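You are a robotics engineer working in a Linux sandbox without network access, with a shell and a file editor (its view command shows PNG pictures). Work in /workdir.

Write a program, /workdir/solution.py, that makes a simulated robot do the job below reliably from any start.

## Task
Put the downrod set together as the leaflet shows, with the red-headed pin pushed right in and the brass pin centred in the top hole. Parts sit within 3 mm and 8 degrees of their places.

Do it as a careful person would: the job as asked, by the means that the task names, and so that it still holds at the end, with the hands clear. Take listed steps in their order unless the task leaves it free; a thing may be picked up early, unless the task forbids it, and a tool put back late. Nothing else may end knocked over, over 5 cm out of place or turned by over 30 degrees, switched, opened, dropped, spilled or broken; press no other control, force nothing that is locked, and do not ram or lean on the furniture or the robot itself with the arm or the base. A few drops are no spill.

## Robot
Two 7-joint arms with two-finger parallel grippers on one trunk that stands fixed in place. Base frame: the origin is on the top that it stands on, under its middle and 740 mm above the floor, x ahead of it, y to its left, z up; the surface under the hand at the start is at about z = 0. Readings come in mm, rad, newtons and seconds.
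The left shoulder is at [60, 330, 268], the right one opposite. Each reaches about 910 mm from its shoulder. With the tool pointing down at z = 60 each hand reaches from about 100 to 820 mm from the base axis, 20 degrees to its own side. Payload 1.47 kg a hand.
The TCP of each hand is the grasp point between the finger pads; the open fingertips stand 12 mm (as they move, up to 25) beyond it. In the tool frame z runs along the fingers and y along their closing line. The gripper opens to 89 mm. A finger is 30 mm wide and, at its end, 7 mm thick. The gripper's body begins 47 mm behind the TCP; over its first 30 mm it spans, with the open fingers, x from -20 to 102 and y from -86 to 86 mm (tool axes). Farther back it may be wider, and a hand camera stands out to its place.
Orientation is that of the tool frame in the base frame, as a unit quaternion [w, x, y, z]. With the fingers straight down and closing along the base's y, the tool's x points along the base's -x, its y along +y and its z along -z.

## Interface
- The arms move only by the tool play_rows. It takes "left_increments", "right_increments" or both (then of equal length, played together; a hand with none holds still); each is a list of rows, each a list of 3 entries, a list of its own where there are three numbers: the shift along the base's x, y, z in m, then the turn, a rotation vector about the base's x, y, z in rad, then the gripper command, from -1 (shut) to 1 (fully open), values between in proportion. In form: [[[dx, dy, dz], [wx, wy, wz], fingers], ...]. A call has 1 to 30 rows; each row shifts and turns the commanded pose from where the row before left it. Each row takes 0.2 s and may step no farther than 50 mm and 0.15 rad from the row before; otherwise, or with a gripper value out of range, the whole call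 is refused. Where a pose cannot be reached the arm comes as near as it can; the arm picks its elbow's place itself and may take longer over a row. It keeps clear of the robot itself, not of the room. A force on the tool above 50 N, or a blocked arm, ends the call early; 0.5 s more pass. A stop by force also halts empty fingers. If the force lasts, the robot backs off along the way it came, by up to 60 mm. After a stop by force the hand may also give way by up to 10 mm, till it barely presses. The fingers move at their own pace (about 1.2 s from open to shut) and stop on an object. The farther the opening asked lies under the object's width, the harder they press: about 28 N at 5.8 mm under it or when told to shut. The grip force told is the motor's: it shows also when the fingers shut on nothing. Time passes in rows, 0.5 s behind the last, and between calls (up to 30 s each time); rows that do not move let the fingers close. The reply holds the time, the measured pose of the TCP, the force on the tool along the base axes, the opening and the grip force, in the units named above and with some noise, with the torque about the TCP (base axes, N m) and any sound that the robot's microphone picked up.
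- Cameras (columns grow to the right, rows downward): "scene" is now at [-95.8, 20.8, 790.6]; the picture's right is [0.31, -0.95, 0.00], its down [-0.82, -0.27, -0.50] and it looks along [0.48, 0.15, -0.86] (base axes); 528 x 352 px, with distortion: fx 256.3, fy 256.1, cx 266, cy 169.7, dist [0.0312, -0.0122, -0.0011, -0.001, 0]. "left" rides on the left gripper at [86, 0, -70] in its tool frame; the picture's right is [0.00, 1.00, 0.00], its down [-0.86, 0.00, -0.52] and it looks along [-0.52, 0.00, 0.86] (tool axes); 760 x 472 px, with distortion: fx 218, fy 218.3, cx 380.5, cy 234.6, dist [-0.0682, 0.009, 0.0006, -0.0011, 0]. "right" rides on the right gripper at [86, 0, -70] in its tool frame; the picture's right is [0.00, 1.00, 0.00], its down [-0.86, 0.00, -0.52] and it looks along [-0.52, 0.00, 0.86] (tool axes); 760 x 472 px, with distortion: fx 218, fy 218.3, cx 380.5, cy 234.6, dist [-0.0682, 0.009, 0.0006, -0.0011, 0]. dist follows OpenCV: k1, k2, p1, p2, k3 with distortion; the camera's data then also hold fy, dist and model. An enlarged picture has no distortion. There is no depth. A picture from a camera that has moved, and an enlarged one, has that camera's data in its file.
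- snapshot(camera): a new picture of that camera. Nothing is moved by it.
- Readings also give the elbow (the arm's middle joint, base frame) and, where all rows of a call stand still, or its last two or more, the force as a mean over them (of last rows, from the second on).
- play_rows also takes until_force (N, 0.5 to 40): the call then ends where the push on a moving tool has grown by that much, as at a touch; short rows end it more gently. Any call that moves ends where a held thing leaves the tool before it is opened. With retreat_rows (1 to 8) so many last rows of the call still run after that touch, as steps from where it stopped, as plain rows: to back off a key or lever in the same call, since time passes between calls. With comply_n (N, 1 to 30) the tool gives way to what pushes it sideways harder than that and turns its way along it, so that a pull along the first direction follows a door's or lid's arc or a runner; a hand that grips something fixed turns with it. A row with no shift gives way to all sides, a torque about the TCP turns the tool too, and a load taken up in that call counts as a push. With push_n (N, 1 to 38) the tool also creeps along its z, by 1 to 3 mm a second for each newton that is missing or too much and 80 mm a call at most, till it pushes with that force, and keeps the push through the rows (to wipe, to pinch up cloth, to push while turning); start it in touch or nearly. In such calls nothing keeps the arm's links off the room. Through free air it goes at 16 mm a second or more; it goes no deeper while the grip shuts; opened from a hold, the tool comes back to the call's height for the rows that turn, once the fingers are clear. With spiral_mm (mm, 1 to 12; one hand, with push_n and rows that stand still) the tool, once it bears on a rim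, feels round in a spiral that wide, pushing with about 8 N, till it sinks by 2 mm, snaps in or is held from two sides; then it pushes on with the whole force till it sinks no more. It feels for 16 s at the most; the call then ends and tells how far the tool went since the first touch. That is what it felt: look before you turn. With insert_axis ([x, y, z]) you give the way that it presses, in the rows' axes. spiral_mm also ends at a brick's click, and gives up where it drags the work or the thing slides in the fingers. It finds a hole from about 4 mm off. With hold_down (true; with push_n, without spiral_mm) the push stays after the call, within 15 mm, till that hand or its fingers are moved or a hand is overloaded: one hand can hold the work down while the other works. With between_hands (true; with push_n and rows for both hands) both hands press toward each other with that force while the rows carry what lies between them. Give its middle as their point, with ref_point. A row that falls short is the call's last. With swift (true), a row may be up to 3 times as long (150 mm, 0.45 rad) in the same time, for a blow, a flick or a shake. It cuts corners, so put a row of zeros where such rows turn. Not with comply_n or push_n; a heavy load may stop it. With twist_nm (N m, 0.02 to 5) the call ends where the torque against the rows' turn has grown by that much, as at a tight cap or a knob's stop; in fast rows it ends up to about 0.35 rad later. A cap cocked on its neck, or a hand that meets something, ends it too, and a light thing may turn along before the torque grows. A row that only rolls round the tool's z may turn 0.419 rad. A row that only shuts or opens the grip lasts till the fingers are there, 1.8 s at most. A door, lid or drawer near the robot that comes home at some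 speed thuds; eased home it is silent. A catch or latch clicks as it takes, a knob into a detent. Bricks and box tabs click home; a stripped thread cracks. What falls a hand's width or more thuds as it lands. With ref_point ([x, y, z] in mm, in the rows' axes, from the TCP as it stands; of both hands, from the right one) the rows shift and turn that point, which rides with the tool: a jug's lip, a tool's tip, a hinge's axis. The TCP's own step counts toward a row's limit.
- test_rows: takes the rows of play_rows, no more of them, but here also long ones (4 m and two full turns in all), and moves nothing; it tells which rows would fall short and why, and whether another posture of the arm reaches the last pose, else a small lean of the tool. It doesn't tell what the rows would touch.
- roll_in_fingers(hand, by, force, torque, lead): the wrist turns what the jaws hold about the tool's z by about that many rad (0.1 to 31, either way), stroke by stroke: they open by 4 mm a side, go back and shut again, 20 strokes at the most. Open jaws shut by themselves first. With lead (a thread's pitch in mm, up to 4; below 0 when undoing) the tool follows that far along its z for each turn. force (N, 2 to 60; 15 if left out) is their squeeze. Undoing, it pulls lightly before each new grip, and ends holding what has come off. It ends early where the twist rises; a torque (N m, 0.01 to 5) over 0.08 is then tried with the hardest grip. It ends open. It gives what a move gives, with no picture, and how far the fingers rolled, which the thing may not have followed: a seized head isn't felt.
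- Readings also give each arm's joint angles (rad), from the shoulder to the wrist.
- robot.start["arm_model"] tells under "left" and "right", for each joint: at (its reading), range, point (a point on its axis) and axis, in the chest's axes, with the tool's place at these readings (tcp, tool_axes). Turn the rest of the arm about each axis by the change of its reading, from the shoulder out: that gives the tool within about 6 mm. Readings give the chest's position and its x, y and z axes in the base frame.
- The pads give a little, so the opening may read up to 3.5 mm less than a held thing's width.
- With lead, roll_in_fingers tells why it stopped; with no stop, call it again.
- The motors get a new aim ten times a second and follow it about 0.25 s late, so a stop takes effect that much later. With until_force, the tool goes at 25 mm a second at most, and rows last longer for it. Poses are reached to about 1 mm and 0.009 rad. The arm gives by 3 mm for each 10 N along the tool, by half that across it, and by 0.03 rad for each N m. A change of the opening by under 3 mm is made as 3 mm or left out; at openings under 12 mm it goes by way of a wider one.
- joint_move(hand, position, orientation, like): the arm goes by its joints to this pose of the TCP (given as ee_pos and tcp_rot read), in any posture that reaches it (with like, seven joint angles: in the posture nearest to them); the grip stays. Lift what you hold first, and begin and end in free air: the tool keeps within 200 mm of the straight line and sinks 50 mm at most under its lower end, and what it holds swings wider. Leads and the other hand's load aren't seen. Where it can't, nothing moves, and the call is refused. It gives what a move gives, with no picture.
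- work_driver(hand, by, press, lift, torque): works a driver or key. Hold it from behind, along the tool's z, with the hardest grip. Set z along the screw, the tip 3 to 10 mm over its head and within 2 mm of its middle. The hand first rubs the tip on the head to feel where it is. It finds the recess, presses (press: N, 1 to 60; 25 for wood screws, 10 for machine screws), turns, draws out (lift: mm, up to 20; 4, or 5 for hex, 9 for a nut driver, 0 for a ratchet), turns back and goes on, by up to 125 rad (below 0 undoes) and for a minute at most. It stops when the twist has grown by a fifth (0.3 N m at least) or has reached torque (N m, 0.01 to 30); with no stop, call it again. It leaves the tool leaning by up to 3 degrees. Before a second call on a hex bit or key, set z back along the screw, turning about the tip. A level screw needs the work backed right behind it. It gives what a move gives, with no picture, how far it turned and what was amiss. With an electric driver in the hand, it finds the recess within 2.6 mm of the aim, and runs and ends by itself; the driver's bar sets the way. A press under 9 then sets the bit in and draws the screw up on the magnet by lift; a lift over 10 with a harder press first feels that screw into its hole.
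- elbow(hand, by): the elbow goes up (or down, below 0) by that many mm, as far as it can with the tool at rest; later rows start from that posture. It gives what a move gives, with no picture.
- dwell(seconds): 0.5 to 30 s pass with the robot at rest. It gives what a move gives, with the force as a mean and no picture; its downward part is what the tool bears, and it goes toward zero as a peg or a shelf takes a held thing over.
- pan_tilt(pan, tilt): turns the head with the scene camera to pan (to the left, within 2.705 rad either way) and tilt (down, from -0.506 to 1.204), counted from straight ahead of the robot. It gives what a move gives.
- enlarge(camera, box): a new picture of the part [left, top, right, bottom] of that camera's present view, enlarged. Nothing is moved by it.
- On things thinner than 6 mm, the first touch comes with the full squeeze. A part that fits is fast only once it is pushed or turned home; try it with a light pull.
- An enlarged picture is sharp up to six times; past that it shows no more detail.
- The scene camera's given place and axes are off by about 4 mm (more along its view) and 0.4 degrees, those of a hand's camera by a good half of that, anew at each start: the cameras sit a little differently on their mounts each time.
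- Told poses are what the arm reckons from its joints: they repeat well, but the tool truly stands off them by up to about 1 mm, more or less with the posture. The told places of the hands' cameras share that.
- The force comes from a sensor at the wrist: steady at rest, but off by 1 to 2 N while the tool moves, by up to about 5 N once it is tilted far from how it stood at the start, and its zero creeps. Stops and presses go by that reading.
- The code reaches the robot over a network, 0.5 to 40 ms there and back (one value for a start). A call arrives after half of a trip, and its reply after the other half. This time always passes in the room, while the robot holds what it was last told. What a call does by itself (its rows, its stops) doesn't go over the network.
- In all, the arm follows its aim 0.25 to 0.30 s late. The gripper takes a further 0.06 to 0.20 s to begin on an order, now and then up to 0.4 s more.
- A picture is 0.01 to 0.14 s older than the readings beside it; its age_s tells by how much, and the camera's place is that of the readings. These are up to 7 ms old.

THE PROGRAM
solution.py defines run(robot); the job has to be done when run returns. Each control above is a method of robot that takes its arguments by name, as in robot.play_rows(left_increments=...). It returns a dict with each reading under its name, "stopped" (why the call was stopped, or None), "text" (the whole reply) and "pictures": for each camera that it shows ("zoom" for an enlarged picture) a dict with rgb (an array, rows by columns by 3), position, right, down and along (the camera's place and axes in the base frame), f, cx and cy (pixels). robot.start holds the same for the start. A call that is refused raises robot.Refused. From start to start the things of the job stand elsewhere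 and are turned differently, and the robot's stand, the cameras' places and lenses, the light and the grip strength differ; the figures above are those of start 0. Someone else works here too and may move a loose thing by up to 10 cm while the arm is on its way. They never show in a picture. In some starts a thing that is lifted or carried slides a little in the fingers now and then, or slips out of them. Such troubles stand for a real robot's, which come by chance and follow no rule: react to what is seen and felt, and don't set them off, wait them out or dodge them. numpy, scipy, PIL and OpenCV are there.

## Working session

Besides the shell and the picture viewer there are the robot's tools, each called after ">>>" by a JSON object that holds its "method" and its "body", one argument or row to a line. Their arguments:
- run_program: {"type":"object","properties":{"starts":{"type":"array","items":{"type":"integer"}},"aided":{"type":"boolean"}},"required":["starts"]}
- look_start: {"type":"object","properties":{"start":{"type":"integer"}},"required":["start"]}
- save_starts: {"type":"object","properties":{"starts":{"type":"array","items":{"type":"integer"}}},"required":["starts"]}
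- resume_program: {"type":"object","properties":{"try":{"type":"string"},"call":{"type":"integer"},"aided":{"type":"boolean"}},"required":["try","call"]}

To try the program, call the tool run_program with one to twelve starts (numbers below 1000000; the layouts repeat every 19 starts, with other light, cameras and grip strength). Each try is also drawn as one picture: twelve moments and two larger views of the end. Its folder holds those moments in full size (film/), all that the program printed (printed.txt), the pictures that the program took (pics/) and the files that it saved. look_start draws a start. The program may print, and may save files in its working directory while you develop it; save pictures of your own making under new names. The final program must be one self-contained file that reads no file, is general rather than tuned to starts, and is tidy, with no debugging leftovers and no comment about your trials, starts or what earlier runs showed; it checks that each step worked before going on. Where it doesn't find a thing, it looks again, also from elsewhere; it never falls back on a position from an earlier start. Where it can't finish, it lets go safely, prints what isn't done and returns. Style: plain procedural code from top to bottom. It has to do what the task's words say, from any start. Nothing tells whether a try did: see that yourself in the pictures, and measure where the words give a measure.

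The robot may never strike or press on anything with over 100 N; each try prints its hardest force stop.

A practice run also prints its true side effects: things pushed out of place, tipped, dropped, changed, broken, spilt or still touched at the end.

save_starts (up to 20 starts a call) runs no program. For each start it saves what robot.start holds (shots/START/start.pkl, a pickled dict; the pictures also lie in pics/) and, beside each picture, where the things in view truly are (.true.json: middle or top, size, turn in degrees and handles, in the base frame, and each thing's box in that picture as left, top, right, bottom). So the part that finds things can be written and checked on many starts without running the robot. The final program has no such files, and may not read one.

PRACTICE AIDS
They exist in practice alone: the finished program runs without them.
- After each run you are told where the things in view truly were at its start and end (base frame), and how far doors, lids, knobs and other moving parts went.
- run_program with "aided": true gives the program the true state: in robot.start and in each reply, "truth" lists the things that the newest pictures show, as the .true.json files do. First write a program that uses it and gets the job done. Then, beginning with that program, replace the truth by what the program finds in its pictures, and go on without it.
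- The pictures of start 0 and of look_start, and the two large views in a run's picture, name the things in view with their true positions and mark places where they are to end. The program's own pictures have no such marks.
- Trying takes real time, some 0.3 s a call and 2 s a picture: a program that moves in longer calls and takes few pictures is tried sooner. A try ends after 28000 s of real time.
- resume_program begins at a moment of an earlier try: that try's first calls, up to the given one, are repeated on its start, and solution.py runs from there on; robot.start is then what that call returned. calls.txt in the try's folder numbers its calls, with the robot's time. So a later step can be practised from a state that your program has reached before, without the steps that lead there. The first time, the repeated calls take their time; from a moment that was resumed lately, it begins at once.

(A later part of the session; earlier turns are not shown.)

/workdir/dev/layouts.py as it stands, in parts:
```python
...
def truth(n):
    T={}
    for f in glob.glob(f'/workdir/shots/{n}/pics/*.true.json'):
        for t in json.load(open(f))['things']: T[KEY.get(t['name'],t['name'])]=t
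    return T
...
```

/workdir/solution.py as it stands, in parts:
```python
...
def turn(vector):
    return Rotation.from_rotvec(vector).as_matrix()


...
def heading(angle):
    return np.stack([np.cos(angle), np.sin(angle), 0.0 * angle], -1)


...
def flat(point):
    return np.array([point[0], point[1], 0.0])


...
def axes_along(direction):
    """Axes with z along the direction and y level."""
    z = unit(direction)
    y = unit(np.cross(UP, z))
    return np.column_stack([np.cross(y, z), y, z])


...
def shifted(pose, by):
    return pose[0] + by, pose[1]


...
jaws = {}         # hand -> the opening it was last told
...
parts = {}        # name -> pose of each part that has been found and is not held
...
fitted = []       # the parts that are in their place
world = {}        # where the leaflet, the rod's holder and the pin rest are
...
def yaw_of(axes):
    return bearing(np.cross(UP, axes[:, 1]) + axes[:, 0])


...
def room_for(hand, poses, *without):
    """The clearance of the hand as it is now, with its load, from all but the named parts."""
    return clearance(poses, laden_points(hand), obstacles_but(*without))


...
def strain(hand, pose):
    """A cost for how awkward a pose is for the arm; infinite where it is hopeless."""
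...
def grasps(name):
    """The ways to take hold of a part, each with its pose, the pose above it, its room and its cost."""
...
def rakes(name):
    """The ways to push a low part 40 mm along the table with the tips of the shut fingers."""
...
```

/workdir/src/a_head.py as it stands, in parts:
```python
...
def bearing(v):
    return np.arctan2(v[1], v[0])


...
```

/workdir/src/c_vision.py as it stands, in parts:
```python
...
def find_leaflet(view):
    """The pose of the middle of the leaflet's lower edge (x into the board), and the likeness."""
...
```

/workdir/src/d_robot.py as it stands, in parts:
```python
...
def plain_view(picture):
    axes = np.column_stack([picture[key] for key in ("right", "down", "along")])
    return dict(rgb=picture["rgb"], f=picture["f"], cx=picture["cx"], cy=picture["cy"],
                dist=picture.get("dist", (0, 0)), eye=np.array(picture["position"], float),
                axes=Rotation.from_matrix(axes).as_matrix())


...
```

```bash
cd /workdir && cat dev/t_near.py; cat dev/layouts.py | head -50; cat runs/049_start315/printed.txt; ls runs/049_start315; cat src/b_parts.py | head -120
```

```text
import sys,importlib.util,collections; import numpy as np
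from multiprocessing import Pool
def load(p,n):
    s=importlib.util.spec_from_file_location(n,p); m=importlib.util.module_from_spec(s); s.loader.exec_module(m); return m
NEW,OLD=load('solution.py','n'),load('dev/final_037.py','o')
ORDER=['coupling','rod','red','cover','ring','cup','ball','brass']
def setup(S,name,spot):
    S.parts.clear(); S.fitted.clear(); S.world.clear(); S.world['leaflet']=(np.array([528.,-80,0]),S.turn(S.UP*0.1))
    z=dict(S.SEATS,coupling=0,rod=5)
    for n in ORDER[:ORDER.index(name)]:
        if n!='red': S.parts[n]=(spot+S.UP*z[n],S.LEVEL); S.fitted.append(n)
def verdict(S,name,pose):
    S.parts[name]=pose
    best=min(((g['cost']+S.strain(h,g['pose']),k,g) for k,g in enumerate(S.grasps(name)) for h in S.SIDE),key=lambda x:x[:2])
    if best[0]<np.inf and best[2]['room']>1: return 'grasp',None
    if S is OLD and name not in S.PINS: return 'none',None
    R=[(w['cost']+S.strain(h,w['goal']),k,w) for k,w in enumerate(S.rakes(name)) for h in S.SIDE]
    R=[r for r in R if r[0]<np.inf]
    return ('rake',min(R,key=lambda x:x[:2])[2]) if R else ('none',None)
def work(seed):
    rng=np.random.default_rng(seed); name,kind=[('ball','side'),('ball','side'),('ball','up'),('ball','inv'),('ring','up'),('cover','up'),('brass','flat'),('cup','up')][seed%8]
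    spot=np.array([[373,-92,0],[220,140,0],[230,-120,0],[350,128,0]][seed//8%4],float)
    S=NEW; dmin=40+max(S.SHAPES[name]['radius'],8)+1; d=rng.uniform(dmin,dmin+75); p=spot+d*S.heading(rng.uniform(0,6.28)); yaw=rng.uniform(0,6.28)
    axes=dict(up=S.LEVEL,inv=S.turn([np.pi,0,0]),side=S.axes_along(S.heading(yaw)+0.2*S.UP),flat=S.axes_along(S.heading(yaw)))[kind]
    pose=S.grounded(name,p+1000*S.UP,p+15*S.UP,axes); out=[]
    for S in (OLD,NEW):
        setup(S,name,spot); q=pose; n=0
        while True:
            v,w=verdict(S,name,q)
            if v!='rake' or n>=6: break
            n+=1; q=S.shifted(q,(w['then'][2][0]-w['then'][0][0])*40/43)
        out.append(v+(f'+{n}' if n else ''))
    return name,kind,d,*out
if __name__=='__main__':
    with Pool(2) as P: R=P.map(work,range(int(sys.argv[1])))
    G=collections.defaultdict(lambda:[collections.Counter(),collections.Counter()])
    for r in R: G[r[:2]][0][r[3]]+=1; G[r[:2]][1][r[4]]+=1
    for k,(a,b) in G.items(): print(k,'new',dict(b),[round(r[2]) for r in R if r[:2]==k and r[4].startswith('none')])
    S=NEW; setup(S,'ball',np.array([373.,-92,0]))
    print([verdict(S,'ball',S.grounded('ball',np.array([264,-80,1000.]),np.array([264,-80,15.]),S.axes_along(S.heading(a)+0.2*S.UP)))[0] for a in np.radians([60,75,90,105,120,-90])])
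import json,glob,numpy as np,cv2,pickle,sys
sys.path.insert(0,'/workdir/dev')
from rect import tile
KEY={'motor coupling':'coupling','short downrod':'rod','red-headed pin':'red','coupling cover':'cover','trim ring':'ring','ceiling cup':'cup','hanger ball':'ball','brass pin':'brass','downrod leaflet':'leaflet'}
def truth(n):
    T={}
    for f in glob.glob(f'/workdir/shots/{n}/pics/*.true.json'):
        for t in json.load(open(f))['things']: T[KEY.get(t['name'],t['name'])]=t
    return T
if __name__=='__main__':
    ims=[]
    for n in range(19):
        T=truth(n); im=np.full((260,380,3),255,np.uint8); s=0.3
        P=lambda p:(int(190-p[1]*s),int(235-p[0]*s))
        for y in(330,-330): cv2.circle(im,P((60,y)),int(60*s),(150,150,150),-1)
        for k,t in T.items():
            if k in('leaflet','red','brass'):
                a=np.radians(t['yaw']); u=np.array([np.cos(a),np.sin(a)]); v=np.array([-u[1],u[0]]); c=np.array(t['centre'][:2])
                pts=[P(c+i*u*t['size'][0]/2+j*v*t['size'][1]/2) for i,j in((1,1),(1,-1),(-1,-1),(-1,1))]
                cv2.polylines(im,[np.array(pts)],True,dict(leaflet=(0,0,0),red=(0,0,255),brass=(0,160,200))[k],1 if k=='leaflet' else 2)
            else:
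                cv2.circle(im,P(t['centre']),int(t['size'][0]/2*s),dict(rod=(255,0,0),coupling=(0,150,0)).get(k,(60,60,60)),2 if k in('rod','coupling') else 1); cv2.putText(im,k[:4],P(t['centre']),0,0.33,(0,0,0),1)
        cv2.putText(im,str(n),(3,14),0,0.5,(255,0,0),1); cv2.rectangle(im,(0,0),(379,259),(0,0,0),1); ims.append(im)
        print(n,{k:[int(x) for x in t['centre'][:2]] for k,t in T.items()})
    cv2.imwrite('/workdir/pics/layouts.png',tile(ims,4))
cover: the cover slipped out of the fingers
brass pin: no hand can reach the brass pin
brass pin: no hand can reach the brass pin
brass pin: no hand can reach the brass pin
brass pin: no hand can reach the brass pin
brass pin: no hand can reach the brass pin
brass pin: no hand can reach the brass pin
brass pin: no hand can reach the brass pin
brass pin: no hand can reach the brass pin
brass pin: no hand can reach the brass pin
Not done: brass pin
calls.txt
film
film.png
pics
printed.txt
solution.py

# ---------------------------------------------------------------- the things of the job

def solid(profile, holes=()):
    """A solid of revolution from its (radius, z) profile; holes are the rims of its drillings.

    field tells the distance from it on a 0.2 mm grid of its section; skin is points all over it."""
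    profile = np.array(profile, float)
    radius, height = profile.max(0)
    section = np.zeros((int(height * 5) + 300, int(radius * 5) + 150), np.uint8)
    cv2.fillPoly(section, [np.round((profile * 5 + [0, 150]) * 16).astype(np.int32)], 1, shift=4)
    outside, inside = [cv2.distanceTransform(image, cv2.DIST_L2, 5) for image in (1 - section, section)]
    rims = np.vstack([np.linspace(a, b, int(np.linalg.norm(b - a) / 12) + 1, endpoint=False)
                      for a, b in zip(profile, np.roll(profile, -1, 0))])
    return dict(profile=profile, radius=radius, height=height, holes=list(holes), field=(outside - inside) / 5,
                skin=np.vstack([circle(r, z, 8 + 4 * int(r / 12)) for r, z in rims]))


def gap_to(shape, points):
    """How far points in the solid's own frame are from it, true up to 30 mm; below 0 inside it."""
    rows, columns = shape["field"].shape
    r = np.minimum(np.round(np.hypot(points[..., 0], points[..., 1]) * 5).astype(int), columns - 1)
    return shape["field"][np.clip(np.round(points[..., 2] * 5 + 150).astype(int), 0, rows - 1), r]


def skin_of(name, pose):
    return pose[0] + SHAPES[name]["skin"] @ pose[1].T


def middle_of(name, pose):
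    return pose[0] + pose[1][:, 2] * SHAPES[name]["height"] / 2


def upright(pose):
    return pose[1][2, 2] > 0.98


def reversed_pose(name, pose):
    """The pose of the part in the same place with its ends swapped."""
    return pose[0] + SHAPES[name]["height"] * pose[1][:, 2], pose[1] @ turn([np.pi, 0, 0])


def cross_hole(wall, z, radius):
    y, dz, _ = circle(radius, 0, 20).T
    return [np.column_stack([side * np.sqrt(wall ** 2 - y ** 2), y, z + dz]) for side in (1, -1)]


SOCKET_FLOOR, SOCKET_RADIUS, SOCKET_HOLE, SOCKET_TOP = 5.0, 16.0, 22.0, 36.0
ROD_RADIUS, ROD_HOLE, ROD_LENGTH = 10.5, 128.0, 145.0
RED_SHAFT, RED_SLOPE = 36.0, 0.11

SHAPES = dict(
    coupling=solid([(10.8, 0), (36, 0), (36, 4.5), (18, 4.5), (16, 6.5), (16, 36), (11.8, 36), (10.8, 34.2)],
                   cross_hole(SOCKET_RADIUS, SOCKET_HOLE, 3.25)
                   + [circle(2.7, 4.5, 14) + 27 * heading(np.radians(a)) for a in (45, 135, 225, 315)]),
    rod=solid([(8.6, 0), (9.7, 0), (10.5, 0.8), (10.5, 144.2), (9.7, 145), (8.6, 145)],
              cross_hole(ROD_RADIUS, 17, 3.2) + cross_hole(ROD_RADIUS, ROD_HOLE, 3.2)),
    red=solid([(0, 0), (1.2, 0), (3, 2.8), (3, 36), (6.5, 36), (6.5, 49), (5.7, 50), (0, 50)]),
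    cover=solid([(38, 0), (40, 0), (40, 22), (37, 26), (28, 32), (16.7, 35), (16.7, 45.2), (15.9, 46),
                 (10.9, 46), (10.9, 32), (38, 22)]),
    ring=solid([(11.9, 0), (23.4, 0), (24, 0.6), (24, 10.4), (23.4, 11), (11.9, 11), (10.95, 9.9), (10.95, 1)]),
    cup=solid([(11.2, 0), (22, 0), (28, 4), (32, 8), (40, 18), (46.4, 29), (49.3, 39), (50, 46), (48.4, 46),
               (47.5, 39), (44.5, 29), (38.5, 18.5), (31, 9), (27, 5), (22, 2.5), (11.2, 1.6)]),
    ball=solid([(12, 0), (15.5, 0), (19, 5), (21.2, 11), (22.5, 17), (23, 23), (23, 29), (22, 30), (12, 30),
                (11, 29), (11, 1)]),
    brass=solid([(0, 0), (1.2, 0), (3, 2.8), (3, 39.2), (1.2, 42), (0, 42)]),
)
PINS = ("red", "brass")
TITLES = dict(coupling="coupling", rod="rod", red="red-headed pin", cover="cover", ring="trim ring",
              cup="ceiling cup", ball="hanger ball", brass="brass pin")

# How high each part's lower face lies on the finished set.
SEATS = dict(cover=6.0, ring=52.4, cup=63.4, ball=66.0)

# A pin's hole: its height, the radius of its wall and how far past its middle the pin's tip belongs.
# The pin, in about this hold, starts lead before the wall and aim over the hole, with the hand at one of these rolls.
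PIN_HOLES = dict(
    red=dict(height=SOCKET_HOLE, wall=SOCKET_RADIUS, home=RED_SHAFT - SOCKET_RADIUS, lead=20, aim=-1.0,
             hold=(np.array([54, 0, 20.5]), turn([0, -np.pi / 2, 0])), rolls=(0.6, -0.6, 0.8, -0.8)),
    brass=dict(height=SOCKET_FLOOR + ROD_HOLE, wall=ROD_RADIUS, home=SHAPES["brass"]["height"] / 2, lead=45, aim=0.4,
               hold=(np.array([49, 0, 22.5]), turn([0, -np.pi / 2, 0])), rolls=(0.0, 0.3, -0.3)),
)

# For a lying pin: how far along it the middle of its coloured part is, and its radius there.
PIN_BELLIES = dict(red=(43, 6.5), brass=(21, 3.0))

# For a standing part: its width between the pads and the height of the fingertips on it.
GRIPS = dict(coupling=(32, 16), rod=(21, 112), cover=(33.3, 36), ring=(48, 1.5), cup=(5.5, 36), ball=(45.6, 18))
CUP_WALL = 46.5

# For a part that has fallen over: its width where it is widest, and how far along its z that is.
WAISTS = dict(coupling=(72, 2.5), rod=(21, 110), cover=(80, 11), ring=(48, 5.5), ball=(45.6, 24))

# The pin rest, a plate with five posts: x, y, half length, half width and height of each.
REST_BLOCKS = [(0, 0, 45, 32, 3.5), (-28, 22, 7, 2, 17), (-28, -2, 7, 2, 17), (-28, -17, 3, 4.5, 9.5),
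               (28, 16, 7, 2, 17), (28, -16, 7, 2, 17)]


def wire_frame(blocks):
    """A thing known by the edges of its upright blocks, all but the first standing on the first."""
    lines, floor = [], blocks[0][4]
    for x, y, length, width, height in blocks:
        corners = [np.array([x + i * length, y + j * width, floor]) for i, j in ((1, 1), (1, -1), (-1, -1), (-1, 1))]
        lines += zip(corners, np.roll(corners, 1, 0))
        lines += [(corner, flat(corner) + height * UP) for corner in corners if height > floor]
    points = [np.linspace(a, b, int(np.linalg.norm(b - a) / 2) + 2)[1:-1] for a, b in lines]
    tangents = [np.tile(unit(b - a), (len(line), 1)) for (a, b), line in zip(lines, points)]
    return dict(wires=(np.vstack(points), np.vstack(tangents)))


SHAPES["rest"] = wire_frame(REST_BLOCKS)

# What tells a standing part from above: level circles (radius, z) that are rims, and those of its colour.
SIGNS = dict(
    coupling=dict(rims=[(36, 4), (16, 36), (11, 36)], colour="pale", faces=[(22, 4), (32, 4)]),
    rod=dict(rims=[(10.5, 145)], colour="dark", faces=[(7, 50), (7, 80), (7, 110), (7, 140)]),
    cover=dict(rims=[(40, 2), (40, 22), (16.7, 46), (11, 46)], colour="dark", faces=[(24, 33), (34, 24)]),
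    ring=dict(rims=[(24, 11), (11, 11)], colour="gold", faces=[(17.5, 11)]),
    cup=dict(rims=[(50, 46), (11.2, 1)], colour="dark", faces=[(44, 46), (30, 30)]),
    ball=dict(rims=[(23, 30), (11, 30)], colour="dark", faces=[(17, 30)]),
```

```bash
cd /workdir && cat dev/debug.py; cat dev/build.sh; wc -l runs/049_start315/calls.txt; tail -150 runs/049_start315/calls.txt | cut -c1-150 | head -100
```

```text
# ---- development hooks
import pickle as _pk, sys as _sys, traceback as _tb, time as _time
_LOG=[]; _TXT=[]
np.set_printoptions(precision=2,suppress=True,linewidth=200)
def _say(*a): _TXT.append(f"{now.get('time_s',0):6.1f} "+' '.join(str(x) for x in a))
def _caller(k=2):
    f=_sys._getframe(k); n=[]
    while f and len(n)<2:
        if not f.f_code.co_name.startswith(('<','_')): n.append(f.f_code.co_name) if f.f_code.co_name not in ('travel','go','first_reached','fit_load','play') else 0
        f=f.f_back
    return '<'.join(n)
_hv=hand_view
def hand_view(hand,picture):
    v=_hv(hand,picture)
    if '_log' not in picture:
        picture['_log']=dict(tag=_caller(3),h=hand,jpg=cv2.imencode('.jpg',picture['rgb'],[1,96])[1],draw={},i=len(_LOG)); _LOG.append(picture['_log'])
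    picture['_log']['view']={k:x for k,x in v.items() if k!='rgb'}; v['log']=picture['_log']; return v
_fit=fit
def fit(name,views,pose,spread,reach,frame=LEVEL,pivot=0.0):
    p,s=_fit(name,views,pose,spread,reach,frame,pivot); c=_caller()
    if not c.startswith(("find_","any_att","quartered")):
        _say('  fit',name,c,'#',[v['log']['i'] for v in views],f'{s:.2f}','at',p[0],'d',frame.T@(p[0]-pose[0]),'rot',np.degrees(frame.T@turn_between(pose[1],p[1])),f'yaw {np.degrees(bearing(p[1][:,0])):.1f}')
        for v in views:
            v['log'].setdefault('fits',[]).append((name,pose,p,s))
            old=v['log']['draw'].get(name)
            if old is None or not c.startswith('pin_offset') or s>old[1]:
                v['log']['draw'][name]=(traced(name,v,p,*outline(SHAPES[name],(v['eye']-p[0])@p[1]))[1],s)
    return p,s
_play=play
def play(robot,hand,path,**o):
    try: return _play(robot,hand,path,**o)
    finally: _say(hand[0],_caller(),len(path),pose_of(hand)[0],f'yaw {np.degrees(yaw_of(pose_of(hand)[1])):.0f} lean {np.degrees(np.arccos(min(1,-pose_of(hand)[1][2,2]))):.0f}','F',now[hand+'_force'],'w',now[hand+'_grip_width'],'q',np.round(now[hand+'_joint angles'],1),(now['stopped'] or '')[:90],now['text'][now['text'].find('sound'):][:60] if 'sound' in now['text'] else '')
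_reach=reachable
def reachable(robot,hand,path):
    class R:
        Refused=robot.Refused
        def test_rows(self,**k):
            r=robot.test_rows(**k); t=r['text']; _WHY[0]=t[t.find('('):].split(';')[0][:60]+f'/{len(list(k.values())[0])})'; return r
    _WHY=['refused']; ok=_reach(R(),hand,path)
    if not ok: _say('  unreachable',_WHY[0],hand,path[-1][0],f'yaw {np.degrees(yaw_of(path[-1][1])):.0f} lean {np.degrees(np.arccos(min(1,-path[-1][1][2,2]))):.0f}')
    return ok
_scan=scan
def scan(robot,hand):
    old=dict(parts); _scan(robot,hand); _say('  scan #',len(_LOG)-1,{n:middle_of(n,p)[:2].round().tolist() for n,p in parts.items() if old.get(n) is not p},'rest' in world and (world['rest'][0][:2],round(np.degrees(bearing(world['rest'][1][:,0])))))
_cal=calibrate
def calibrate(robot,hand):
    r=_cal(robot,hand); _say('  cal',hand,cameras[hand]['mount']*[1,1,1,1e3,1e3,1e3],parts['coupling'][0],np.degrees(bearing(parts['coupling'][1][:,0]))); return r
_any=any_attitude
def any_attitude(name,views,point,yaw,reach,hints=()):
    p,s=_any(name,views,point,yaw,reach,hints); c=_caller()
    if s>0.45 or c.startswith('measure'): _say('  attitude',name,c,'#',[v['log']['i'] for v in views],f'{s:.2f}','mid',middle_of(name,p),'axis',p[1][:,2])
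    if not c.startswith('find_') or s>0.45:
        for v in views: v['log']['draw'][name+str(round(s,2))]=(traced(name,v,p,*outline(SHAPES[name],(v['eye']-p[0])@p[1]))[1],s)
    return p,s
_steady=steady_force
def steady_force(robot,hand,goal):
    d=goal[0]-aim[hand][0]; f=_steady(robot,hand,goal); _TXT.pop(); _say('    step',d,'at',pose_of(hand)[0],'F',f); return f
_travel=travel
def travel(robot,hand,goal,then=()):
    ok=_travel(robot,hand,goal,then); q=np.round(now[hand+'_joint angles'],1)
    if ok and str(q) not in _TXT[-1]: _say('  elbow',q,pose_of(hand)[0]-aim[hand][0])
    return ok
_take=take
def take(robot,hand,name,grasp):
    _say('  take',name,{k:round(float(grasp[k]),1) for k in('cost','room','direct')}); _take(robot,hand,name,grasp)
_step=do_step
def do_step(robot,name):
    _say('== STEP',name)
    try: _step(robot,name)
    except Setback as e: _say('!! SETBACK',e); raise
_run=run
def run(robot):
    try: _run(robot)
    finally:
        _pk.dump(_LOG,open('log.pkl','wb')); open('log.txt','w').write('\n'.join(_TXT)+'\n')
_go=go
def go(robot,hand,goal,then=()):
    n=len(_TXT); ok=_go(robot,hand,goal,then)
    if not ok and not (len(_TXT)>n and 'unreachable' in _TXT[-1]): _say('  no way',hand,goal[0],f'yaw {np.degrees(yaw_of(goal[1])):.0f} strain {strain(hand,goal):.0f} room {room_for(hand,[goal]):.1f} from room {room_for(hand,[aim[hand]]):.1f}')
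    return ok
_mr=make_room
def make_room(robot,name,poses,points):
    placed=poses[0][0]+points@poses[0][1].T
    _say('  make_room',name,poses[0][0],'leaflet',leaflet_gap(placed).min(),'boxes',box_gaps(placed,obstacles_but(name)).min(0),'low',placed[:,2].min(),{n:middle_of(n,p).round().tolist() for n,p in parts.items()})
    return _mr(robot,name,poses,points)
#!/bin/bash
cd /workdir; cat src/[a-f]_*.py > solution.py; [ "$1" = final ] || cat dev/debug.py >> solution.py; python3 -m py_compile solution.py && wc -l solution.py
387 runs/049_start315/calls.txt
238 346.0 s play_rows
239 348.8 s play_rows
240 352.4 s play_rows
241 354.2 s play_rows
242 356.4 s play_rows
243 356.4 s test_rows
244 358.4 s play_rows
245 358.4 s enlarge
246 358.6 s enlarge
247 359.4 s test_rows
248 363.7 s play_rows
249 364.6 s elbow
250 364.7 s enlarge
251 365.4 s enlarge
252 365.9 s test_rows
253 367.7 s play_rows
254 368.6 s elbow
255 368.6 s enlarge
256 370.2 s play_rows
257 373.2 s play_rows
258 375.2 s play_rows
259 376.8 s play_rows
260 377.0 s test_rows
261 381.4 s play_rows
262 381.4 s enlarge
263 381.6 s enlarge
264 383.8 s play_rows
265 385.6 s play_rows
266 388.4 s play_rows
267 391.6 s play_rows
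268 393.4 s play_rows
269 395.2 s play_rows
270 395.2 s test_rows
271 396.6 s play_rows
272 396.6 s enlarge
273 396.9 s enlarge
274 397.5 s test_rows
275 400.3 s play_rows
276 401.2 s elbow
277 401.2 s enlarge
278 401.8 s enlarge
279 402.3 s test_rows
280 404.1 s play_rows
281 405.0 s elbow
282 405.1 s enlarge
283 406.7 s play_rows
284 409.5 s play_rows
285 411.5 s play_rows
286 413.1 s play_rows
287 413.3 s test_rows
288 416.1 s play_rows
289 416.1 s enlarge
290 416.3 s enlarge
291 421.0 s play_rows
292 422.8 s play_rows
293 425.6 s play_rows
294 429.6 s play_rows
295 431.2 s play_rows
296 433.4 s play_rows
297 433.4 s test_rows
298 435.4 s play_rows
299 435.4 s enlarge
300 435.6 s enlarge
301 436.8 s test_rows
302 439.0 s play_rows
303 439.9 s elbow
304 439.9 s enlarge
305 440.4 s enlarge
306 441.3 s test_rows
307 443.1 s play_rows
308 444.0 s elbow
309 444.0 s enlarge
310 445.4 s test_rows
311 447.2 s play_rows
312 448.1 s elbow
313 448.1 s enlarge
314 448.6 s enlarge
315 449.5 s test_rows
316 451.3 s play_rows
317 452.2 s elbow
318 452.2 s enlarge
319 453.6 s test_rows
320 455.4 s play_rows
321 456.3 s elbow
322 456.3 s enlarge
323 456.9 s enlarge
324 457.8 s test_rows
325 459.6 s play_rows
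326 460.5 s elbow
327 460.5 s enlarge
328 461.9 s test_rows
329 463.7 s play_rows
330 464.6 s elbow
331 464.6 s enlarge
332 465.2 s enlarge
333 466.1 s test_rows
334 467.9 s play_rows
335 468.8 s elbow
336 468.9 s enlarge
337 470.3 s test_rows
```

```bash
cd /workdir && PYTHONPATH=dev python3 -c "
from layouts import truth
import json
T=truth(11)
for k,t in T.items(): print(k,t['centre'],t['yaw'],t['size'])
"; grep -n "LEAFLET" src/b_parts.py src/c_vision.py | head; sed -n '/def find_leaflet/,/^def [a-z_]*(/p' src/c_vision.py | head -60; dev/build.sh
```

```text
src/b_parts.py:126:LEAFLET_WIDTH, LEAFLET_FACE, LEAFLET_DEPTH, LEAFLET_SLOPE = 420.0, 300.0, 193.0, np.radians(62)
src/b_parts.py:127:LEAFLET_PRINT = (
src/c_vision.py:198:    return np.stack([v * np.cos(LEAFLET_SLOPE), u, v * np.sin(LEAFLET_SLOPE)], -1)
src/c_vision.py:203:    dark = np.array([[".+#".index(c) for c in row] for row in LEAFLET_PRINT], float)
src/c_vision.py:205:    face = leaflet_face(LEAFLET_WIDTH * (0.5 - column), LEAFLET_FACE * (1 - row))
src/c_vision.py:236:    mask[((ground - origin) @ axes)[..., 0] > LEAFLET_DEPTH] = 0
src/c_vision.py:237:    corners = leaflet_face(*block((-LEAFLET_WIDTH / 2, LEAFLET_WIDTH / 2), (0, LEAFLET_FACE), gap=60).T)
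def find_leaflet(view):
    """The pose of the middle of the leaflet's lower edge (x into the board), and the likeness."""
    dark = np.array([[".+#".index(c) for c in row] for row in LEAFLET_PRINT], float)
    row, column = (np.indices(dark.shape).reshape(2, -1) + 0.5) / np.array(dark.shape)[:, None]
    face = leaflet_face(LEAFLET_WIDTH * (0.5 - column), LEAFLET_FACE * (1 - row))
    wanted = unit(dark.mean() - dark.ravel())
    grey = view["rgb"].mean(2).astype(np.float32)
    middle, span = np.array([500.0, 0.0, 0.0]), np.array([300.0, 560.0, 1.2])
    for step, blur in ((16.0, 3.0), (4.0, 1.5)):
        image = cv2.GaussianBlur(grey, (0, 0), blur)
        places = middle[:2] + block((-span[0], span[0]), (-span[1], span[1]), gap=step)
        results = []
        for yaw in middle[2] + np.arange(-span[2], span[2] + 1e-6, step / 160):
            seen = sample(image, project(view, np.insert(places, 2, 0, 1)[:, None] + face @ turn(UP * yaw).T))
            seen -= seen.mean(1, keepdims=True)
            likeness = seen @ wanted / np.hypot(np.linalg.norm(seen, axis=1), 100)
            results.append((likeness.max(), *places[likeness.argmax()], yaw))
        score, *middle = max(results)
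        span = np.array([24.0, 24.0, 0.15])
    return (flat(middle), turn(UP * middle[2])), score


def blot(mask, view, points, margin):
2193 solution.pyTraceback (most recent call last):
  File "<string>", line 2, in <module>
    from layouts import truth
  File "/workdir/dev/layouts.py", line 1, in <module>
    import json,glob,numpy as np,cv2,pickle,sys
ModuleNotFoundError: No module named 'cv2'
```

>>> {"method": "run_program", "body": {
  "starts": [315]
}}

```text
start 315: the program ran to its end; ended at 548 s after 389 calls; force stops 0; side effects: none; picture: runs/050_start315/film.png
truly, at the start (base frame, mm): motor coupling middle [137.0, -241.0, 18.0], turned 30.0 degrees; short downrod middle [152.0, 88.0, 73.0], turned -15.0 degrees; red-headed pin middle [211.0, -294.0, 5.0], turned -128.0 degrees; coupling cover middle [195.0, -91.0, 23.0], turned -93.0 degrees; trim ring middle [288.0, 4.0, 6.0], turned -46.0 degrees; ceiling cup middle [517.0, -367.0, 23.0], turned 84.0 degrees; hanger ball middle [466.0, -169.0, 15.0], turned -73.0 degrees; brass pin middle [395.0, -121.0, 3.0], turned 17.0 degrees; downrod leaflet middle [526.0, 68.0, 133.0], turned -44.0 degrees
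truly, at the end (base frame, mm): motor coupling middle [289.0, -151.0, 18.0], turned 29.0 degrees; short downrod middle [290.0, -151.0, 78.0], turned 29.0 degrees; red-headed pin middle [285.0, -154.0, 22.0], turned -150.0 degrees; coupling cover middle [290.0, -151.0, 29.0], turned -65.0 degrees; trim ring middle [290.0, -151.0, 58.0], turned -103.0 degrees; ceiling cup middle [291.0, -151.0, 86.0], turned 99.0 degrees; hanger ball middle [290.0, -151.0, 81.0], turned 7.0 degrees; brass pin middle [290.0, -151.0, 133.0], turned 29.0 degrees; downrod leaflet middle [526.0, 68.0, 133.0], turned -44.0 degrees
cover: the cover slipped out of the fingers
ceiling cup: the ceiling cup slipped out of the fingers
The downrod set is together.
```

```bash
cd /workdir && dev/build.sh final && cmp solution.py dev/final_049.py && echo same; echo $PYTHONPATH; grep -n "scan #" runs/050_start315/log.txt | head -5 | cut -c1-400; grep -n "take brass" -B25 runs/050_start315/log.txt | cut -c1-220 | tail -60
```

```text
2107 solution.py
same
9:  24.1   scan # 0 {'ring': [284.0, 2.0], 'cover': [191.0, -92.0], 'ball': [463.0, -172.0], 'coupling': [132.0, -243.0], 'red': [205.0, -297.0], 'brass': [392.0, -123.0]} (array([ 361.09, -238.33]), 45)
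16:  28.4   scan # 1 {'rod': [148.0, 89.0]} (array([ 361.09, -238.33]), 45)
20:  40.3   scan # 2 {'ring': [289.0, 2.0], 'cover': [196.0, -91.0], 'ball': [466.0, -169.0], 'red': [211.0, -292.0], 'brass': [396.0, -122.0], 'cup': [516.0, -366.0]} (array([ 361.09, -238.33]), 45)
23:  46.5   scan # 3 {'coupling': [137.0, -240.0], 'red': [210.0, -293.0]} (array([ 361.09, -238.33]), 45)
56: 117.7   scan # 16 {'ring': [287.0, 3.0], 'cover': [194.0, -91.0], 'rod': [151.0, 88.0]} (array([ 361.09, -238.33]), 45)
305- 417.9   fit ball measure_load<thread # [72] 0.20 at [ 290.28 -232.4   169.66] d [-3.26  0.1  -0.97] rot [-0.06 -1.08  0.  ] yaw 74.6
306- 417.9   fit ball measure_load<thread # [72] 0.27 at [ 290.11 -218.92  184.31] d [-3.03  0.01 -0.63] rot [-0.07 -0.87  0.  ] yaw 74.6
307- 417.9   fit ball measure_load<thread # [72] 0.23 at [ 288.65 -231.72  163.32] d [ 0.73 -1.54  1.61] rot [-0.24  0.32 -0.  ] yaw 74.5
308- 417.9   fit ball measure_load<thread # [72] 0.34 at [ 290.15 -232.24  175.48] d [2.75 0.   0.71] rot [-0.1   2.36 -0.  ] yaw 74.6
309- 417.9   fit ball measure_load<thread # [72] 0.29 at [ 290.97 -235.57  172.27] d [2.73 0.81 0.17] rot [-0.12  2.37 -0.  ] yaw 74.6
310- 417.9   fit ball measure_load<thread # [72] 0.33 at [ 290.04 -226.98  178.64] d [ 4.69 -0.08  1.29] rot [-0.04  2.81  0.  ] yaw 74.7
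311- 417.9   fit ball measure_load<thread # [72] 0.23 at [ 292.56 -240.48  168.14] d [1.12 2.37 0.56] rot [ 0.46  1.18 -0.  ] yaw 74.7
312- 417.9   fit ball measure_load<thread # [72] 0.26 at [ 290.09 -223.75  181.35] d [ 4.62 -0.02  2.32] rot [-0.08  1.24  0.  ] yaw 74.5
313- 417.9   fit ball measure_load<thread # [72] 0.28 at [ 290.17 -240.36  160.31] d [ 4.58 -0.03  4.63] rot [-0.07 -1.34 -0.  ] yaw 74.3
314- 422.8 r move<thread 4 [ 289.4 -150.1  216.1] yaw 90 lean 0 F [0.6, -0.2, -0.7] w 45.7 q [ 0.7 -0.6 -0.1  2.6 -0.   1.1 -0.9]  
315- 424.8 r feel<lower 5 [ 289.8 -150.7  196.2] yaw 90 lean 0 F [0.6, -0.1, -0.7] w 45.7 q [ 0.7 -0.6 -0.1  2.7 -0.1  1.1 -0.9]  
316- 427.6 r feel<lower 9 [ 290.  -150.6  183. ] yaw 90 lean 0 F [0.6, 0.1, -0.8] w 45.7 q [ 0.7 -0.6 -0.1  2.7 -0.1  1.  -0.9]  
317- 431.5 r feel<lower 15 [ 289.6 -150.7  109.1] yaw 90 lean 0 F [0.5, 0.0, -0.8] w 45.4 q [ 0.7 -0.4 -0.1  2.8 -0.1  0.7 -0.9]  
318- 433.3 r grip<let_go 2 [ 289.6 -150.7  109.1] yaw 90 lean 0 F [0.5, 0.0, -0.5] w 57.2 q [ 0.7 -0.4 -0.1  2.8 -0.1  0.7 -0.9]  
319- 435.5 r move<back_off 6 [ 289.1 -150.4  198.6] yaw 90 lean 0 F [0.6, -0.1, -0.6] w 57.2 q [ 0.7 -0.6 -0.1  2.7 -0.   1.1 -0.9]  
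320- 438.4 r measure_set<check_seat 9 [ 290.3 -150.3  198.5] yaw 29 lean 0 F [0.6, 0.0, -0.5] w 57.2 q [ 0.5 -0.6  0.1  2.7  0.1  1.1  0.1]  
321- 438.4   fit rod refit_rod<measure_set # [73] 0.74 at [ 289.1  -151.12    5.43] d [-0.66 -0.33  0.43] rot [-0.08  0.36 -0.25] yaw 28.8
322- 438.4   fit ball check_seat<do_step # [74] 0.62 at [ 289.64 -150.42   65.92] d [-0.37  0.5  -0.08] rot [ 0.63 -1.14  0.  ] yaw -0.0
323- 438.4 == STEP brass
324- 441.5 r approach<close_in 6 [ 439.9 -170.1  171.1] yaw 17 lean 0 F [0.6, 0.0, -0.8] w 18.0 q [ 0.4 -0.1  0.   2.3  0.   0.9  0.1]  
325- 441.5   scan # 75 {'brass': [396.0, -121.0]} (array([ 365.68, -235.53]), 45)
326- 441.5   fit brass measure<close_in # [76] 0.73 at [ 375.6  -127.16    3.  ] d [-0.41 -0.34  0.  ] rot [0.   0.   0.13] yaw 0.0
327- 444.3 r approach<close_in 4 [ 422.2 -112.3   71.3] yaw 17 lean 0 F [0.7, -0.2, -0.7] w 18.0 q [ 0.4  0.1  0.1  2.4 -0.   0.6  0.3]  
328- 444.3   fit brass measure<close_in # [76] 0.73 at [ 375.6  -127.16    3.  ] d [0. 0. 0.] rot [ 0.  0. -0.] yaw 0.0
329- 444.3   fit brass measure<close_in # [76, 77] 0.71 at [ 375.87 -127.21    3.65] d [-0.65 -0.13  0.25] rot [ 0.07  0.52 -0.  ] yaw -163.0
330: 444.3   take brass {'cost': 35.0, 'room': 30.0, 'direct': 0.0}
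331- 446.1 r move<take 1 [ 422.3 -112.4   71.4] yaw 17 lean 0 F [0.7, -0.2, -0.6] w 18.0 q [ 0.4  0.1  0.1  2.4 -0.   0.6  0.3]  
332- 449.1 r feel<take 10 [ 423.1 -112.9   26. ] yaw 17 lean 0 F [0.7, -0.1, -0.4] w 18.0 q [ 0.4  0.2  0.1  2.4 -0.1  0.5  0.3]  
333- 450.6 r feel<take 6 [ 422.9 -112.9   25.3] yaw 17 lean 0 F [0.7, 0.0, 0.2] w 18.0 q [ 0.4  0.2  0.1  2.4 -0.1  0.5  0.3] stopped in row 5 (right hand): the force on the tool changed by as much as was asked; the  
334- 452.6 r grip<take 2 [ 422.9 -112.9   25.3] yaw 17 lean 0 F [0.7, 0.1, -0.5] w 6.1 q [ 0.4  0.2  0.1  2.4 -0.1  0.5  0.3]  
335- 454.2 r move<back_off 3 [ 422.5 -113.2   70.2] yaw 17 lean 0 F [0.8, 0.0, -0.9] w 6.1 q [ 0.4  0.1  0.1  2.4 -0.   0.6  0.3]  
336- 454.2   fit brass put_down<fetch # [78] 0.76 at [ 376.16 -127.25   49.15] d [ 0.33 -0.01 -0.86] rot [-0.   -0.31  0.  ] yaw -167.4
337- 457.2 r put_down<fetch 9 [287.1  10.3  80.9] yaw 0 lean 0 F [0.7, -0.1, -0.8] w 6.1 q [ 0.7  0.1  0.3  2.5 -0.   0.6  1. ]  
338- 457.2   fit brass put_down<fetch # [79] 0.78 at [238.97   9.86  60.11] d [ 0.61  0.1  -0.4 ] rot [-0.    0.31 -0.18] yaw 80.0
339- 458.5 r move<put_down 1 [287.2  10.2  75.9] yaw -0 lean 0 F [0.6, -0.1, -0.8] w 6.1 q [ 0.7  0.1  0.3  2.5 -0.   0.6  1. ]  
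340- 461.5 r feel<put_down 10 [286.6  10.1  26.1] yaw -0 lean 0 F [0.7, -0.2, -0.7] w 6.1 q [ 0.7  0.2  0.3  2.5 -0.1  0.5  1.1]  
341- 463.1 r grip<let_go 2 [286.6  10.1  26.1] yaw -0 lean 0 F [0.7, -0.1, -0.6] w 15.8 q [ 0.7  0.2  0.3  2.5 -0.1  0.5  1.1]  
342- 464.9 r move<back_off 4 [287.6  10.5  85.7] yaw -0 lean 0 F [0.7, -0.1, -0.8] w 15.8 q [ 0.7  0.   0.3  2.4 -0.   0.7  1. ]  
343- 467.2 r approach<close_in 4 [231.7 -50.  171. ] yaw 0 lean 0 F [0.9, 0.1, -0.9] w 19.1 q [ 0.7 -0.4  0.3  2.6  0.2  0.9  0.9]  
344- 467.2   scan # 80 {'brass': [258.0, 10.0]} (array([ 365.68, -235.53]), 45)
345- 467.2   fit brass measure<close_in # [81] 0.77 at [237.1    9.96   3.  ] d [-0.26 -0.19  0.  ] rot [ 0.  0. -0.] yaw 0.0
346- 469.6 r approach<close_in 4 [229.4   9.6  71.3] yaw -0 lean 0 F [0.6, -0.2, -0.8] w 19.1 q [ 0.7 -0.   0.4  2.6  0.   0.6  1.1]  
347- 470.5   fit brass measure<close_in # [81] 0.77 at [237.1    9.96   3.  ] d [-0. -0.  0.] rot [0. 0. 0.] yaw 0.0
348- 470.5   fit brass measure<close_in # [81, 82] 0.75 at [237.24   9.75   4.03] d [-1.03 -0.2   0.14] rot [0.01 0.45 0.  ] yaw -179.9
349: 470.5   take brass {'cost': 0.0, 'room': 30.0, 'direct': 1.0}
```

```bash
cd /workdir && cat > dev/t_315.py <<'EOF'
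import sys,importlib.util,collections; import numpy as np
def load(p,n):
    s=importlib.util.spec_from_file_location(n,p); m=importlib.util.module_from_spec(s); s.loader.exec_module(m); return m
S=load(sys.argv[1] if len(sys.argv)>1 else 'solution.py','n')
np.set_printoptions(precision=1,suppress=True)
ORDER=['coupling','rod','red','cover','ring','cup','ball','brass']
a=np.radians(-44)
for d in (70,):
    S.parts.clear(); S.fitted.clear(); S.world.clear()
    S.world['leaflet']=(np.array([526.,68,0])-d*S.heading(a),S.turn(S.UP*a))
    S.world['rest']=(np.array([365.7,-235.5,0]),S.turn(S.UP*np.radians(45)))
    S.world['holder']=np.array([152.,88,0])
    spot=np.array([350.,-29,0]); z=dict(S.SEATS,coupling=0,rod=5)
    for n in ORDER[:-1]:
        if n!='red': S.parts[n]=(spot+S.UP*z[n],S.turn(S.UP*np.radians(28))); S.fitted.append(n)
    ax=S.axes_along(S.heading(np.radians(17)))
    S.parts['brass']=(np.array([395.,-121,3])-21*ax[:,2],ax)
    G=S.grasps('brass')
    rows=[]
    for g in G:
        for h in S.SIDE:
            c=g['cost']+S.strain(h,g['pose'])
            if c<np.inf: rows.append((c,h,g))
    rows.sort(key=lambda r:r[0])
    print(len(G),len(rows))
    for c,h,g in rows[:14]:
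        S.jaws[h]=g['gap']
        out=[]
        for side in (60,-60):
            goal=S.shifted(g['above'],100*S.UP+side*S.flat(g['pose'][1][:,1]))
            out.append((round(S.strain(h,goal)),round(S.room_for(h,[goal]),1)) if S.strain(h,goal)<np.inf else 'inf')
        print(f"{c:.0f}",h,g['pose'][0],f"yaw {np.degrees(S.yaw_of(g['pose'][1])):.0f} lean {np.degrees(np.arccos(-g['pose'][1][2,2])):.0f} room {g['room']:.1f} above room {S.room_for(h,[g['above']]):.1f}",out)
    print(sorted(collections.Counter(round(g['room']) if g['room']>-1e9 else None for g in G).items(),key=str))
    R=[(w['cost']+S.strain(h,w['goal']),h,w) for w in S.rakes('brass') for h in S.SIDE]
    R=sorted([r for r in R if r[0]<np.inf],key=lambda r:r[0]); print('rakes',len(R))
    for c,h,w in R[:5]: print(round(c),h,w['goal'][0],w['then'][0][0],w['then'][2][0])
EOF
python3 dev/t_315.py; sed -n 337,387p runs/049_start315/calls.txt | awk '{printf "%s:%s ",$1,$4}'; ls runs/049_start315/pics | tail -30
```

```text
200 152
249 left [ 376.7 -126.6   30. ] yaw -163 lean 40 room -9.2 above room -9.2 [(4, np.float64(3.3)), (10, np.float64(-52.3))]
255 left [ 376.7 -126.6   30. ] yaw -163 lean 40 room -10.4 above room -10.4 [(4, np.float64(1.4)), (10, np.float64(-54.0))]
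303 left [ 383.4 -124.5   30. ] yaw -163 lean 40 room -15.3 above room -15.3 [(4, np.float64(0.3)), (10, np.float64(-55.7))]
309 left [ 383.4 -124.5   30. ] yaw -163 lean 40 room -16.5 above room -16.5 [(4, np.float64(-1.6)), (10, np.float64(-57.3))]
323 left [ 386.  -123.7   29.7] yaw -163 lean 20 room -18.8 above room -18.7 [(4, np.float64(-3.1)), (10, np.float64(-62.2))]
326 left [ 386.  -123.7   29.7] yaw -163 lean 20 room -19.7 above room -18.7 [(4, np.float64(-5.0)), (10, np.float64(-63.8))]
357 left [ 390.1 -122.5   30. ] yaw -163 lean 40 room -21.4 above room -21.4 [(4, np.float64(-2.7)), (11, np.float64(-59.1))]
357 left [ 390.1 -122.5   30. ] yaw -163 lean 40 room -21.4 above room -21.4 [(4, np.float64(-2.7)), (11, np.float64(-59.1))]
363 left [ 390.1 -122.5   30. ] yaw -163 lean 40 room -22.6 above room -22.6 [(4, np.float64(-4.6)), (11, np.float64(-60.7))]
363 left [ 390.1 -122.5   30. ] yaw -163 lean 40 room -22.6 above room -22.6 [(4, np.float64(-4.6)), (11, np.float64(-60.7))]
377 left [ 392.7 -121.7   29.7] yaw -163 lean 20 room -24.9 above room -24.3 [(4, np.float64(-6.1)), (10, np.float64(-65.6))]
380 left [ 392.7 -121.7   29.7] yaw -163 lean 20 room -25.8 above room -24.3 [(4, np.float64(-8.0)), (10, np.float64(-67.2))]
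390 left [ 366.8 -129.6   26. ] yaw -163 lean 0 room -28.2 above room -28.2 [(3, np.float64(2.1)), (8, np.float64(-63.5))]
391 left [ 376.7 -126.6   30. ] yaw 17 lean 40 room -26.0 above room -16.1 [(9, np.float64(-54.0)), (4, np.float64(1.4))]
[(-10, 1), (-100, 2), (-101, 2), (-102, 2), (-103, 2), (-108, 6), (-111, 2), (-115, 2), (-116, 2), (-117, 2), (-15, 1), (-16, 1), (-19, 1), (-20, 1), (-21, 2), (-23, 2), (-25, 1), (-26, 3), (-28, 3), (-29, 1), (-30, 4), (-31, 2), (-32, 4), (-34, 1), (-35, 5), (-37, 3), (-38, 1), (-39, 2), (-42, 2), (-43, 6), (-45, 2), (-48, 2), (-49, 2), (-50, 2), (-51, 2), (-53, 2), (-54, 4), (-55, 2), (-57, 2), (-58, 2), (-59, 2), (-60, 2), (-63, 2), (-65, 4), (-66, 2), (-69, 2), (-72, 2), (-74, 4), (-76, 2), (-77, 4), (-78, 4), (-79, 2), (-80, 2), (-82, 2), (-84, 2), (-88, 6), (-9, 1), (-91, 4), (-92, 2), (-94, 2), (-96, 2), (-97, 6), (None, 48)]
rakes 0
337:test_rows 338:play_rows 339:elbow 340:enlarge 341:enlarge 342:test_rows 343:play_rows 344:elbow 345:enlarge 346:test_rows 347:play_rows 348:elbow 349:test_rows 350:play_rows 351:play_rows 352:enlarge 353:enlarge 354:test_rows 355:play_rows 356:enlarge 357:test_rows 358:play_rows 359:play_rows 360:test_rows 361:play_rows 362:enlarge 363:enlarge 364:test_rows 365:play_rows 366:enlarge 367:test_rows 368:play_rows 369:elbow 370:test_rows 371:play_rows 372:play_rows 373:enlarge 374:enlarge 375:test_rows 376:play_rows 377:enlarge 378:test_rows 379:play_rows 380:play_rows 381:test_rows 382:play_rows 383:enlarge 384:enlarge 385:test_rows 386:play_rows 387:elbow 377_zoom.json
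377_zoom.png
382_zoom.json
382_zoom.png
383_zoom.json
383_zoom.png
387_zoom.json
387_zoom.png
394_zoom.json
394_zoom.png
395_zoom.json
395_zoom.png
399_zoom.json
399_zoom.png
405_zoom.json
405_zoom.png
406_zoom.json
406_zoom.png
409_zoom.json
409_zoom.png
417_zoom.json
417_zoom.png
418_zoom.json
418_zoom.png
421_zoom.json
421_zoom.png
428_zoom.json
428_zoom.png
429_zoom.json
429_zoom.png
```

```bash
cd /workdir && PYTHONPATH=dev:$PYTHONPATH python3 -c "
from layouts import truth
for n in (0,11):
    T=truth(n); t=T['leaflet']; print(n,t['centre'],t['yaw'],t['size'])
"; python3 - <<'EOF'
import json,glob,numpy as np,cv2,sys
sys.path.insert(0,'/workdir'); import solution as S
for f in sorted(glob.glob('/workdir/runs/049_start315/pics/*.json'))[:3]:
    j=json.load(open(f)); print(f,{k:j[k] for k in j if k in('position','f','cx','cy')})
    if j['position'][2]>700:
        j['rgb']=cv2.imread(f[:-4]+'png')[...,::-1]; j['dist']=(0,0)
        p,s=S.find_leaflet(S.plain_view(j)); print(p[0],np.degrees(S.bearing(p[1][:,0])),s)
EOF
```

```text
0 [613.0, 196.0, 133.0] -93.0 [420.0, 193.0, 265.0]
11 [526.0, 68.0, 133.0] -44.0 [420.0, 193.0, 265.0]
/workdir/runs/049_start315/pics/000_left.json {'position': [303.3, -38.2, 404.0], 'f': 218.0, 'cx': 380.5, 'cy': 234.6}
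/workdir/runs/049_start315/pics/000_right.json {'position': [338.4, -456.9, 409.8], 'f': 218.0, 'cx': 380.5, 'cy': 234.6}
/workdir/runs/049_start315/pics/000_scene.json {'position': [-94.4, -17.2, 791.0], 'f': 220.6, 'cx': 266.0, 'cy': 169.7}
[472.42105263  -4.           0.        ] 45.83662361046596 0.6954597929209556
```

```bash
cd /workdir && sed -i "s/S.world\['leaflet'\]=.*/S.world['leaflet']=(np.array([472.4,-4,0]),S.turn(S.UP*np.radians(45.8)))/" dev/t_315.py && python3 dev/t_315.py
```

```text
200 252
31 left [ 421.8 -112.8   26. ] yaw -163 lean 0 room 1.3 above room 1.4 ['inf', (12, 30.0)]
36 left [ 421.8 -112.8   26. ] yaw -163 lean 0 room 1.3 above room 2.9 ['inf', (12, 30.0)]
61 right [ 423.2 -112.4   26. ] yaw 17 lean 0 room 1.9 above room 2.2 [(0, 30.0), (0, np.float64(26.5))]
61 right [ 421.8 -112.8   26. ] yaw 17 lean 0 room 1.3 above room 1.4 [(0, 30.0), (0, np.float64(25.3))]
65 left [ 423.2 -112.4   26. ] yaw 17 lean 0 room 1.9 above room 2.2 [(12, 30.0), (3, np.float64(26.5))]
65 left [ 421.8 -112.8   26. ] yaw 17 lean 0 room 1.3 above room 1.4 [(12, 30.0), (3, np.float64(25.3))]
66 left [ 423.2 -112.4   26. ] yaw -163 lean 0 room 1.9 above room 2.2 ['inf', (12, 30.0)]
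66 right [ 423.2 -112.4   26. ] yaw 17 lean 0 room 1.9 above room 3.8 [(0, 30.0), (0, np.float64(27.8))]
66 right [ 421.8 -112.8   26. ] yaw 17 lean 0 room 1.3 above room 2.9 [(0, 30.0), (0, np.float64(26.6))]
70 left [ 423.2 -112.4   26. ] yaw 17 lean 0 room 1.9 above room 3.8 [(12, 30.0), (3, np.float64(27.8))]
70 left [ 421.8 -112.8   26. ] yaw 17 lean 0 room 1.3 above room 2.9 [(12, 30.0), (3, np.float64(26.6))]
71 left [ 423.2 -112.4   26. ] yaw -163 lean 0 room 1.9 above room 3.8 ['inf', (12, 30.0)]
130 right [ 420.8 -113.1   26. ] yaw 17 lean 0 room 0.8 above room 0.8 [(0, 30.0), (0, np.float64(24.5))]
134 left [ 420.8 -113.1   26. ] yaw 17 lean 0 room 0.8 above room 0.8 [(12, 30.0), (3, np.float64(24.5))]
[(-1, 8), (-12, 2), (-3, 6), (-4, 6), (-5, 16), (-6, 58), (-7, 16), (-8, 52), (1, 8), (2, 4), (None, 24)]
rakes 256
-22 right [ 366.7 -161.7   91.7] [ 358.7 -135.7   27.2] [ 399.8 -123.1   27.2]
-21 right [ 372.2 -152.3   94.8] [ 364.2 -126.3   30.3] [ 405.3 -113.7   30.3]
-21 right [ 372.2 -152.3   94.8] [ 364.2 -126.3   30.3] [ 405.3 -113.7   30.3]
-20 right [ 417.  -126.1   78.6] [ 373.1 -115.9   25.1] [ 415.  -125.6   25.1]
-20 left [ 361.7 -137.2   94.8] [ 367.8 -110.7   30.3] [ 409.7 -120.3   30.3]
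```

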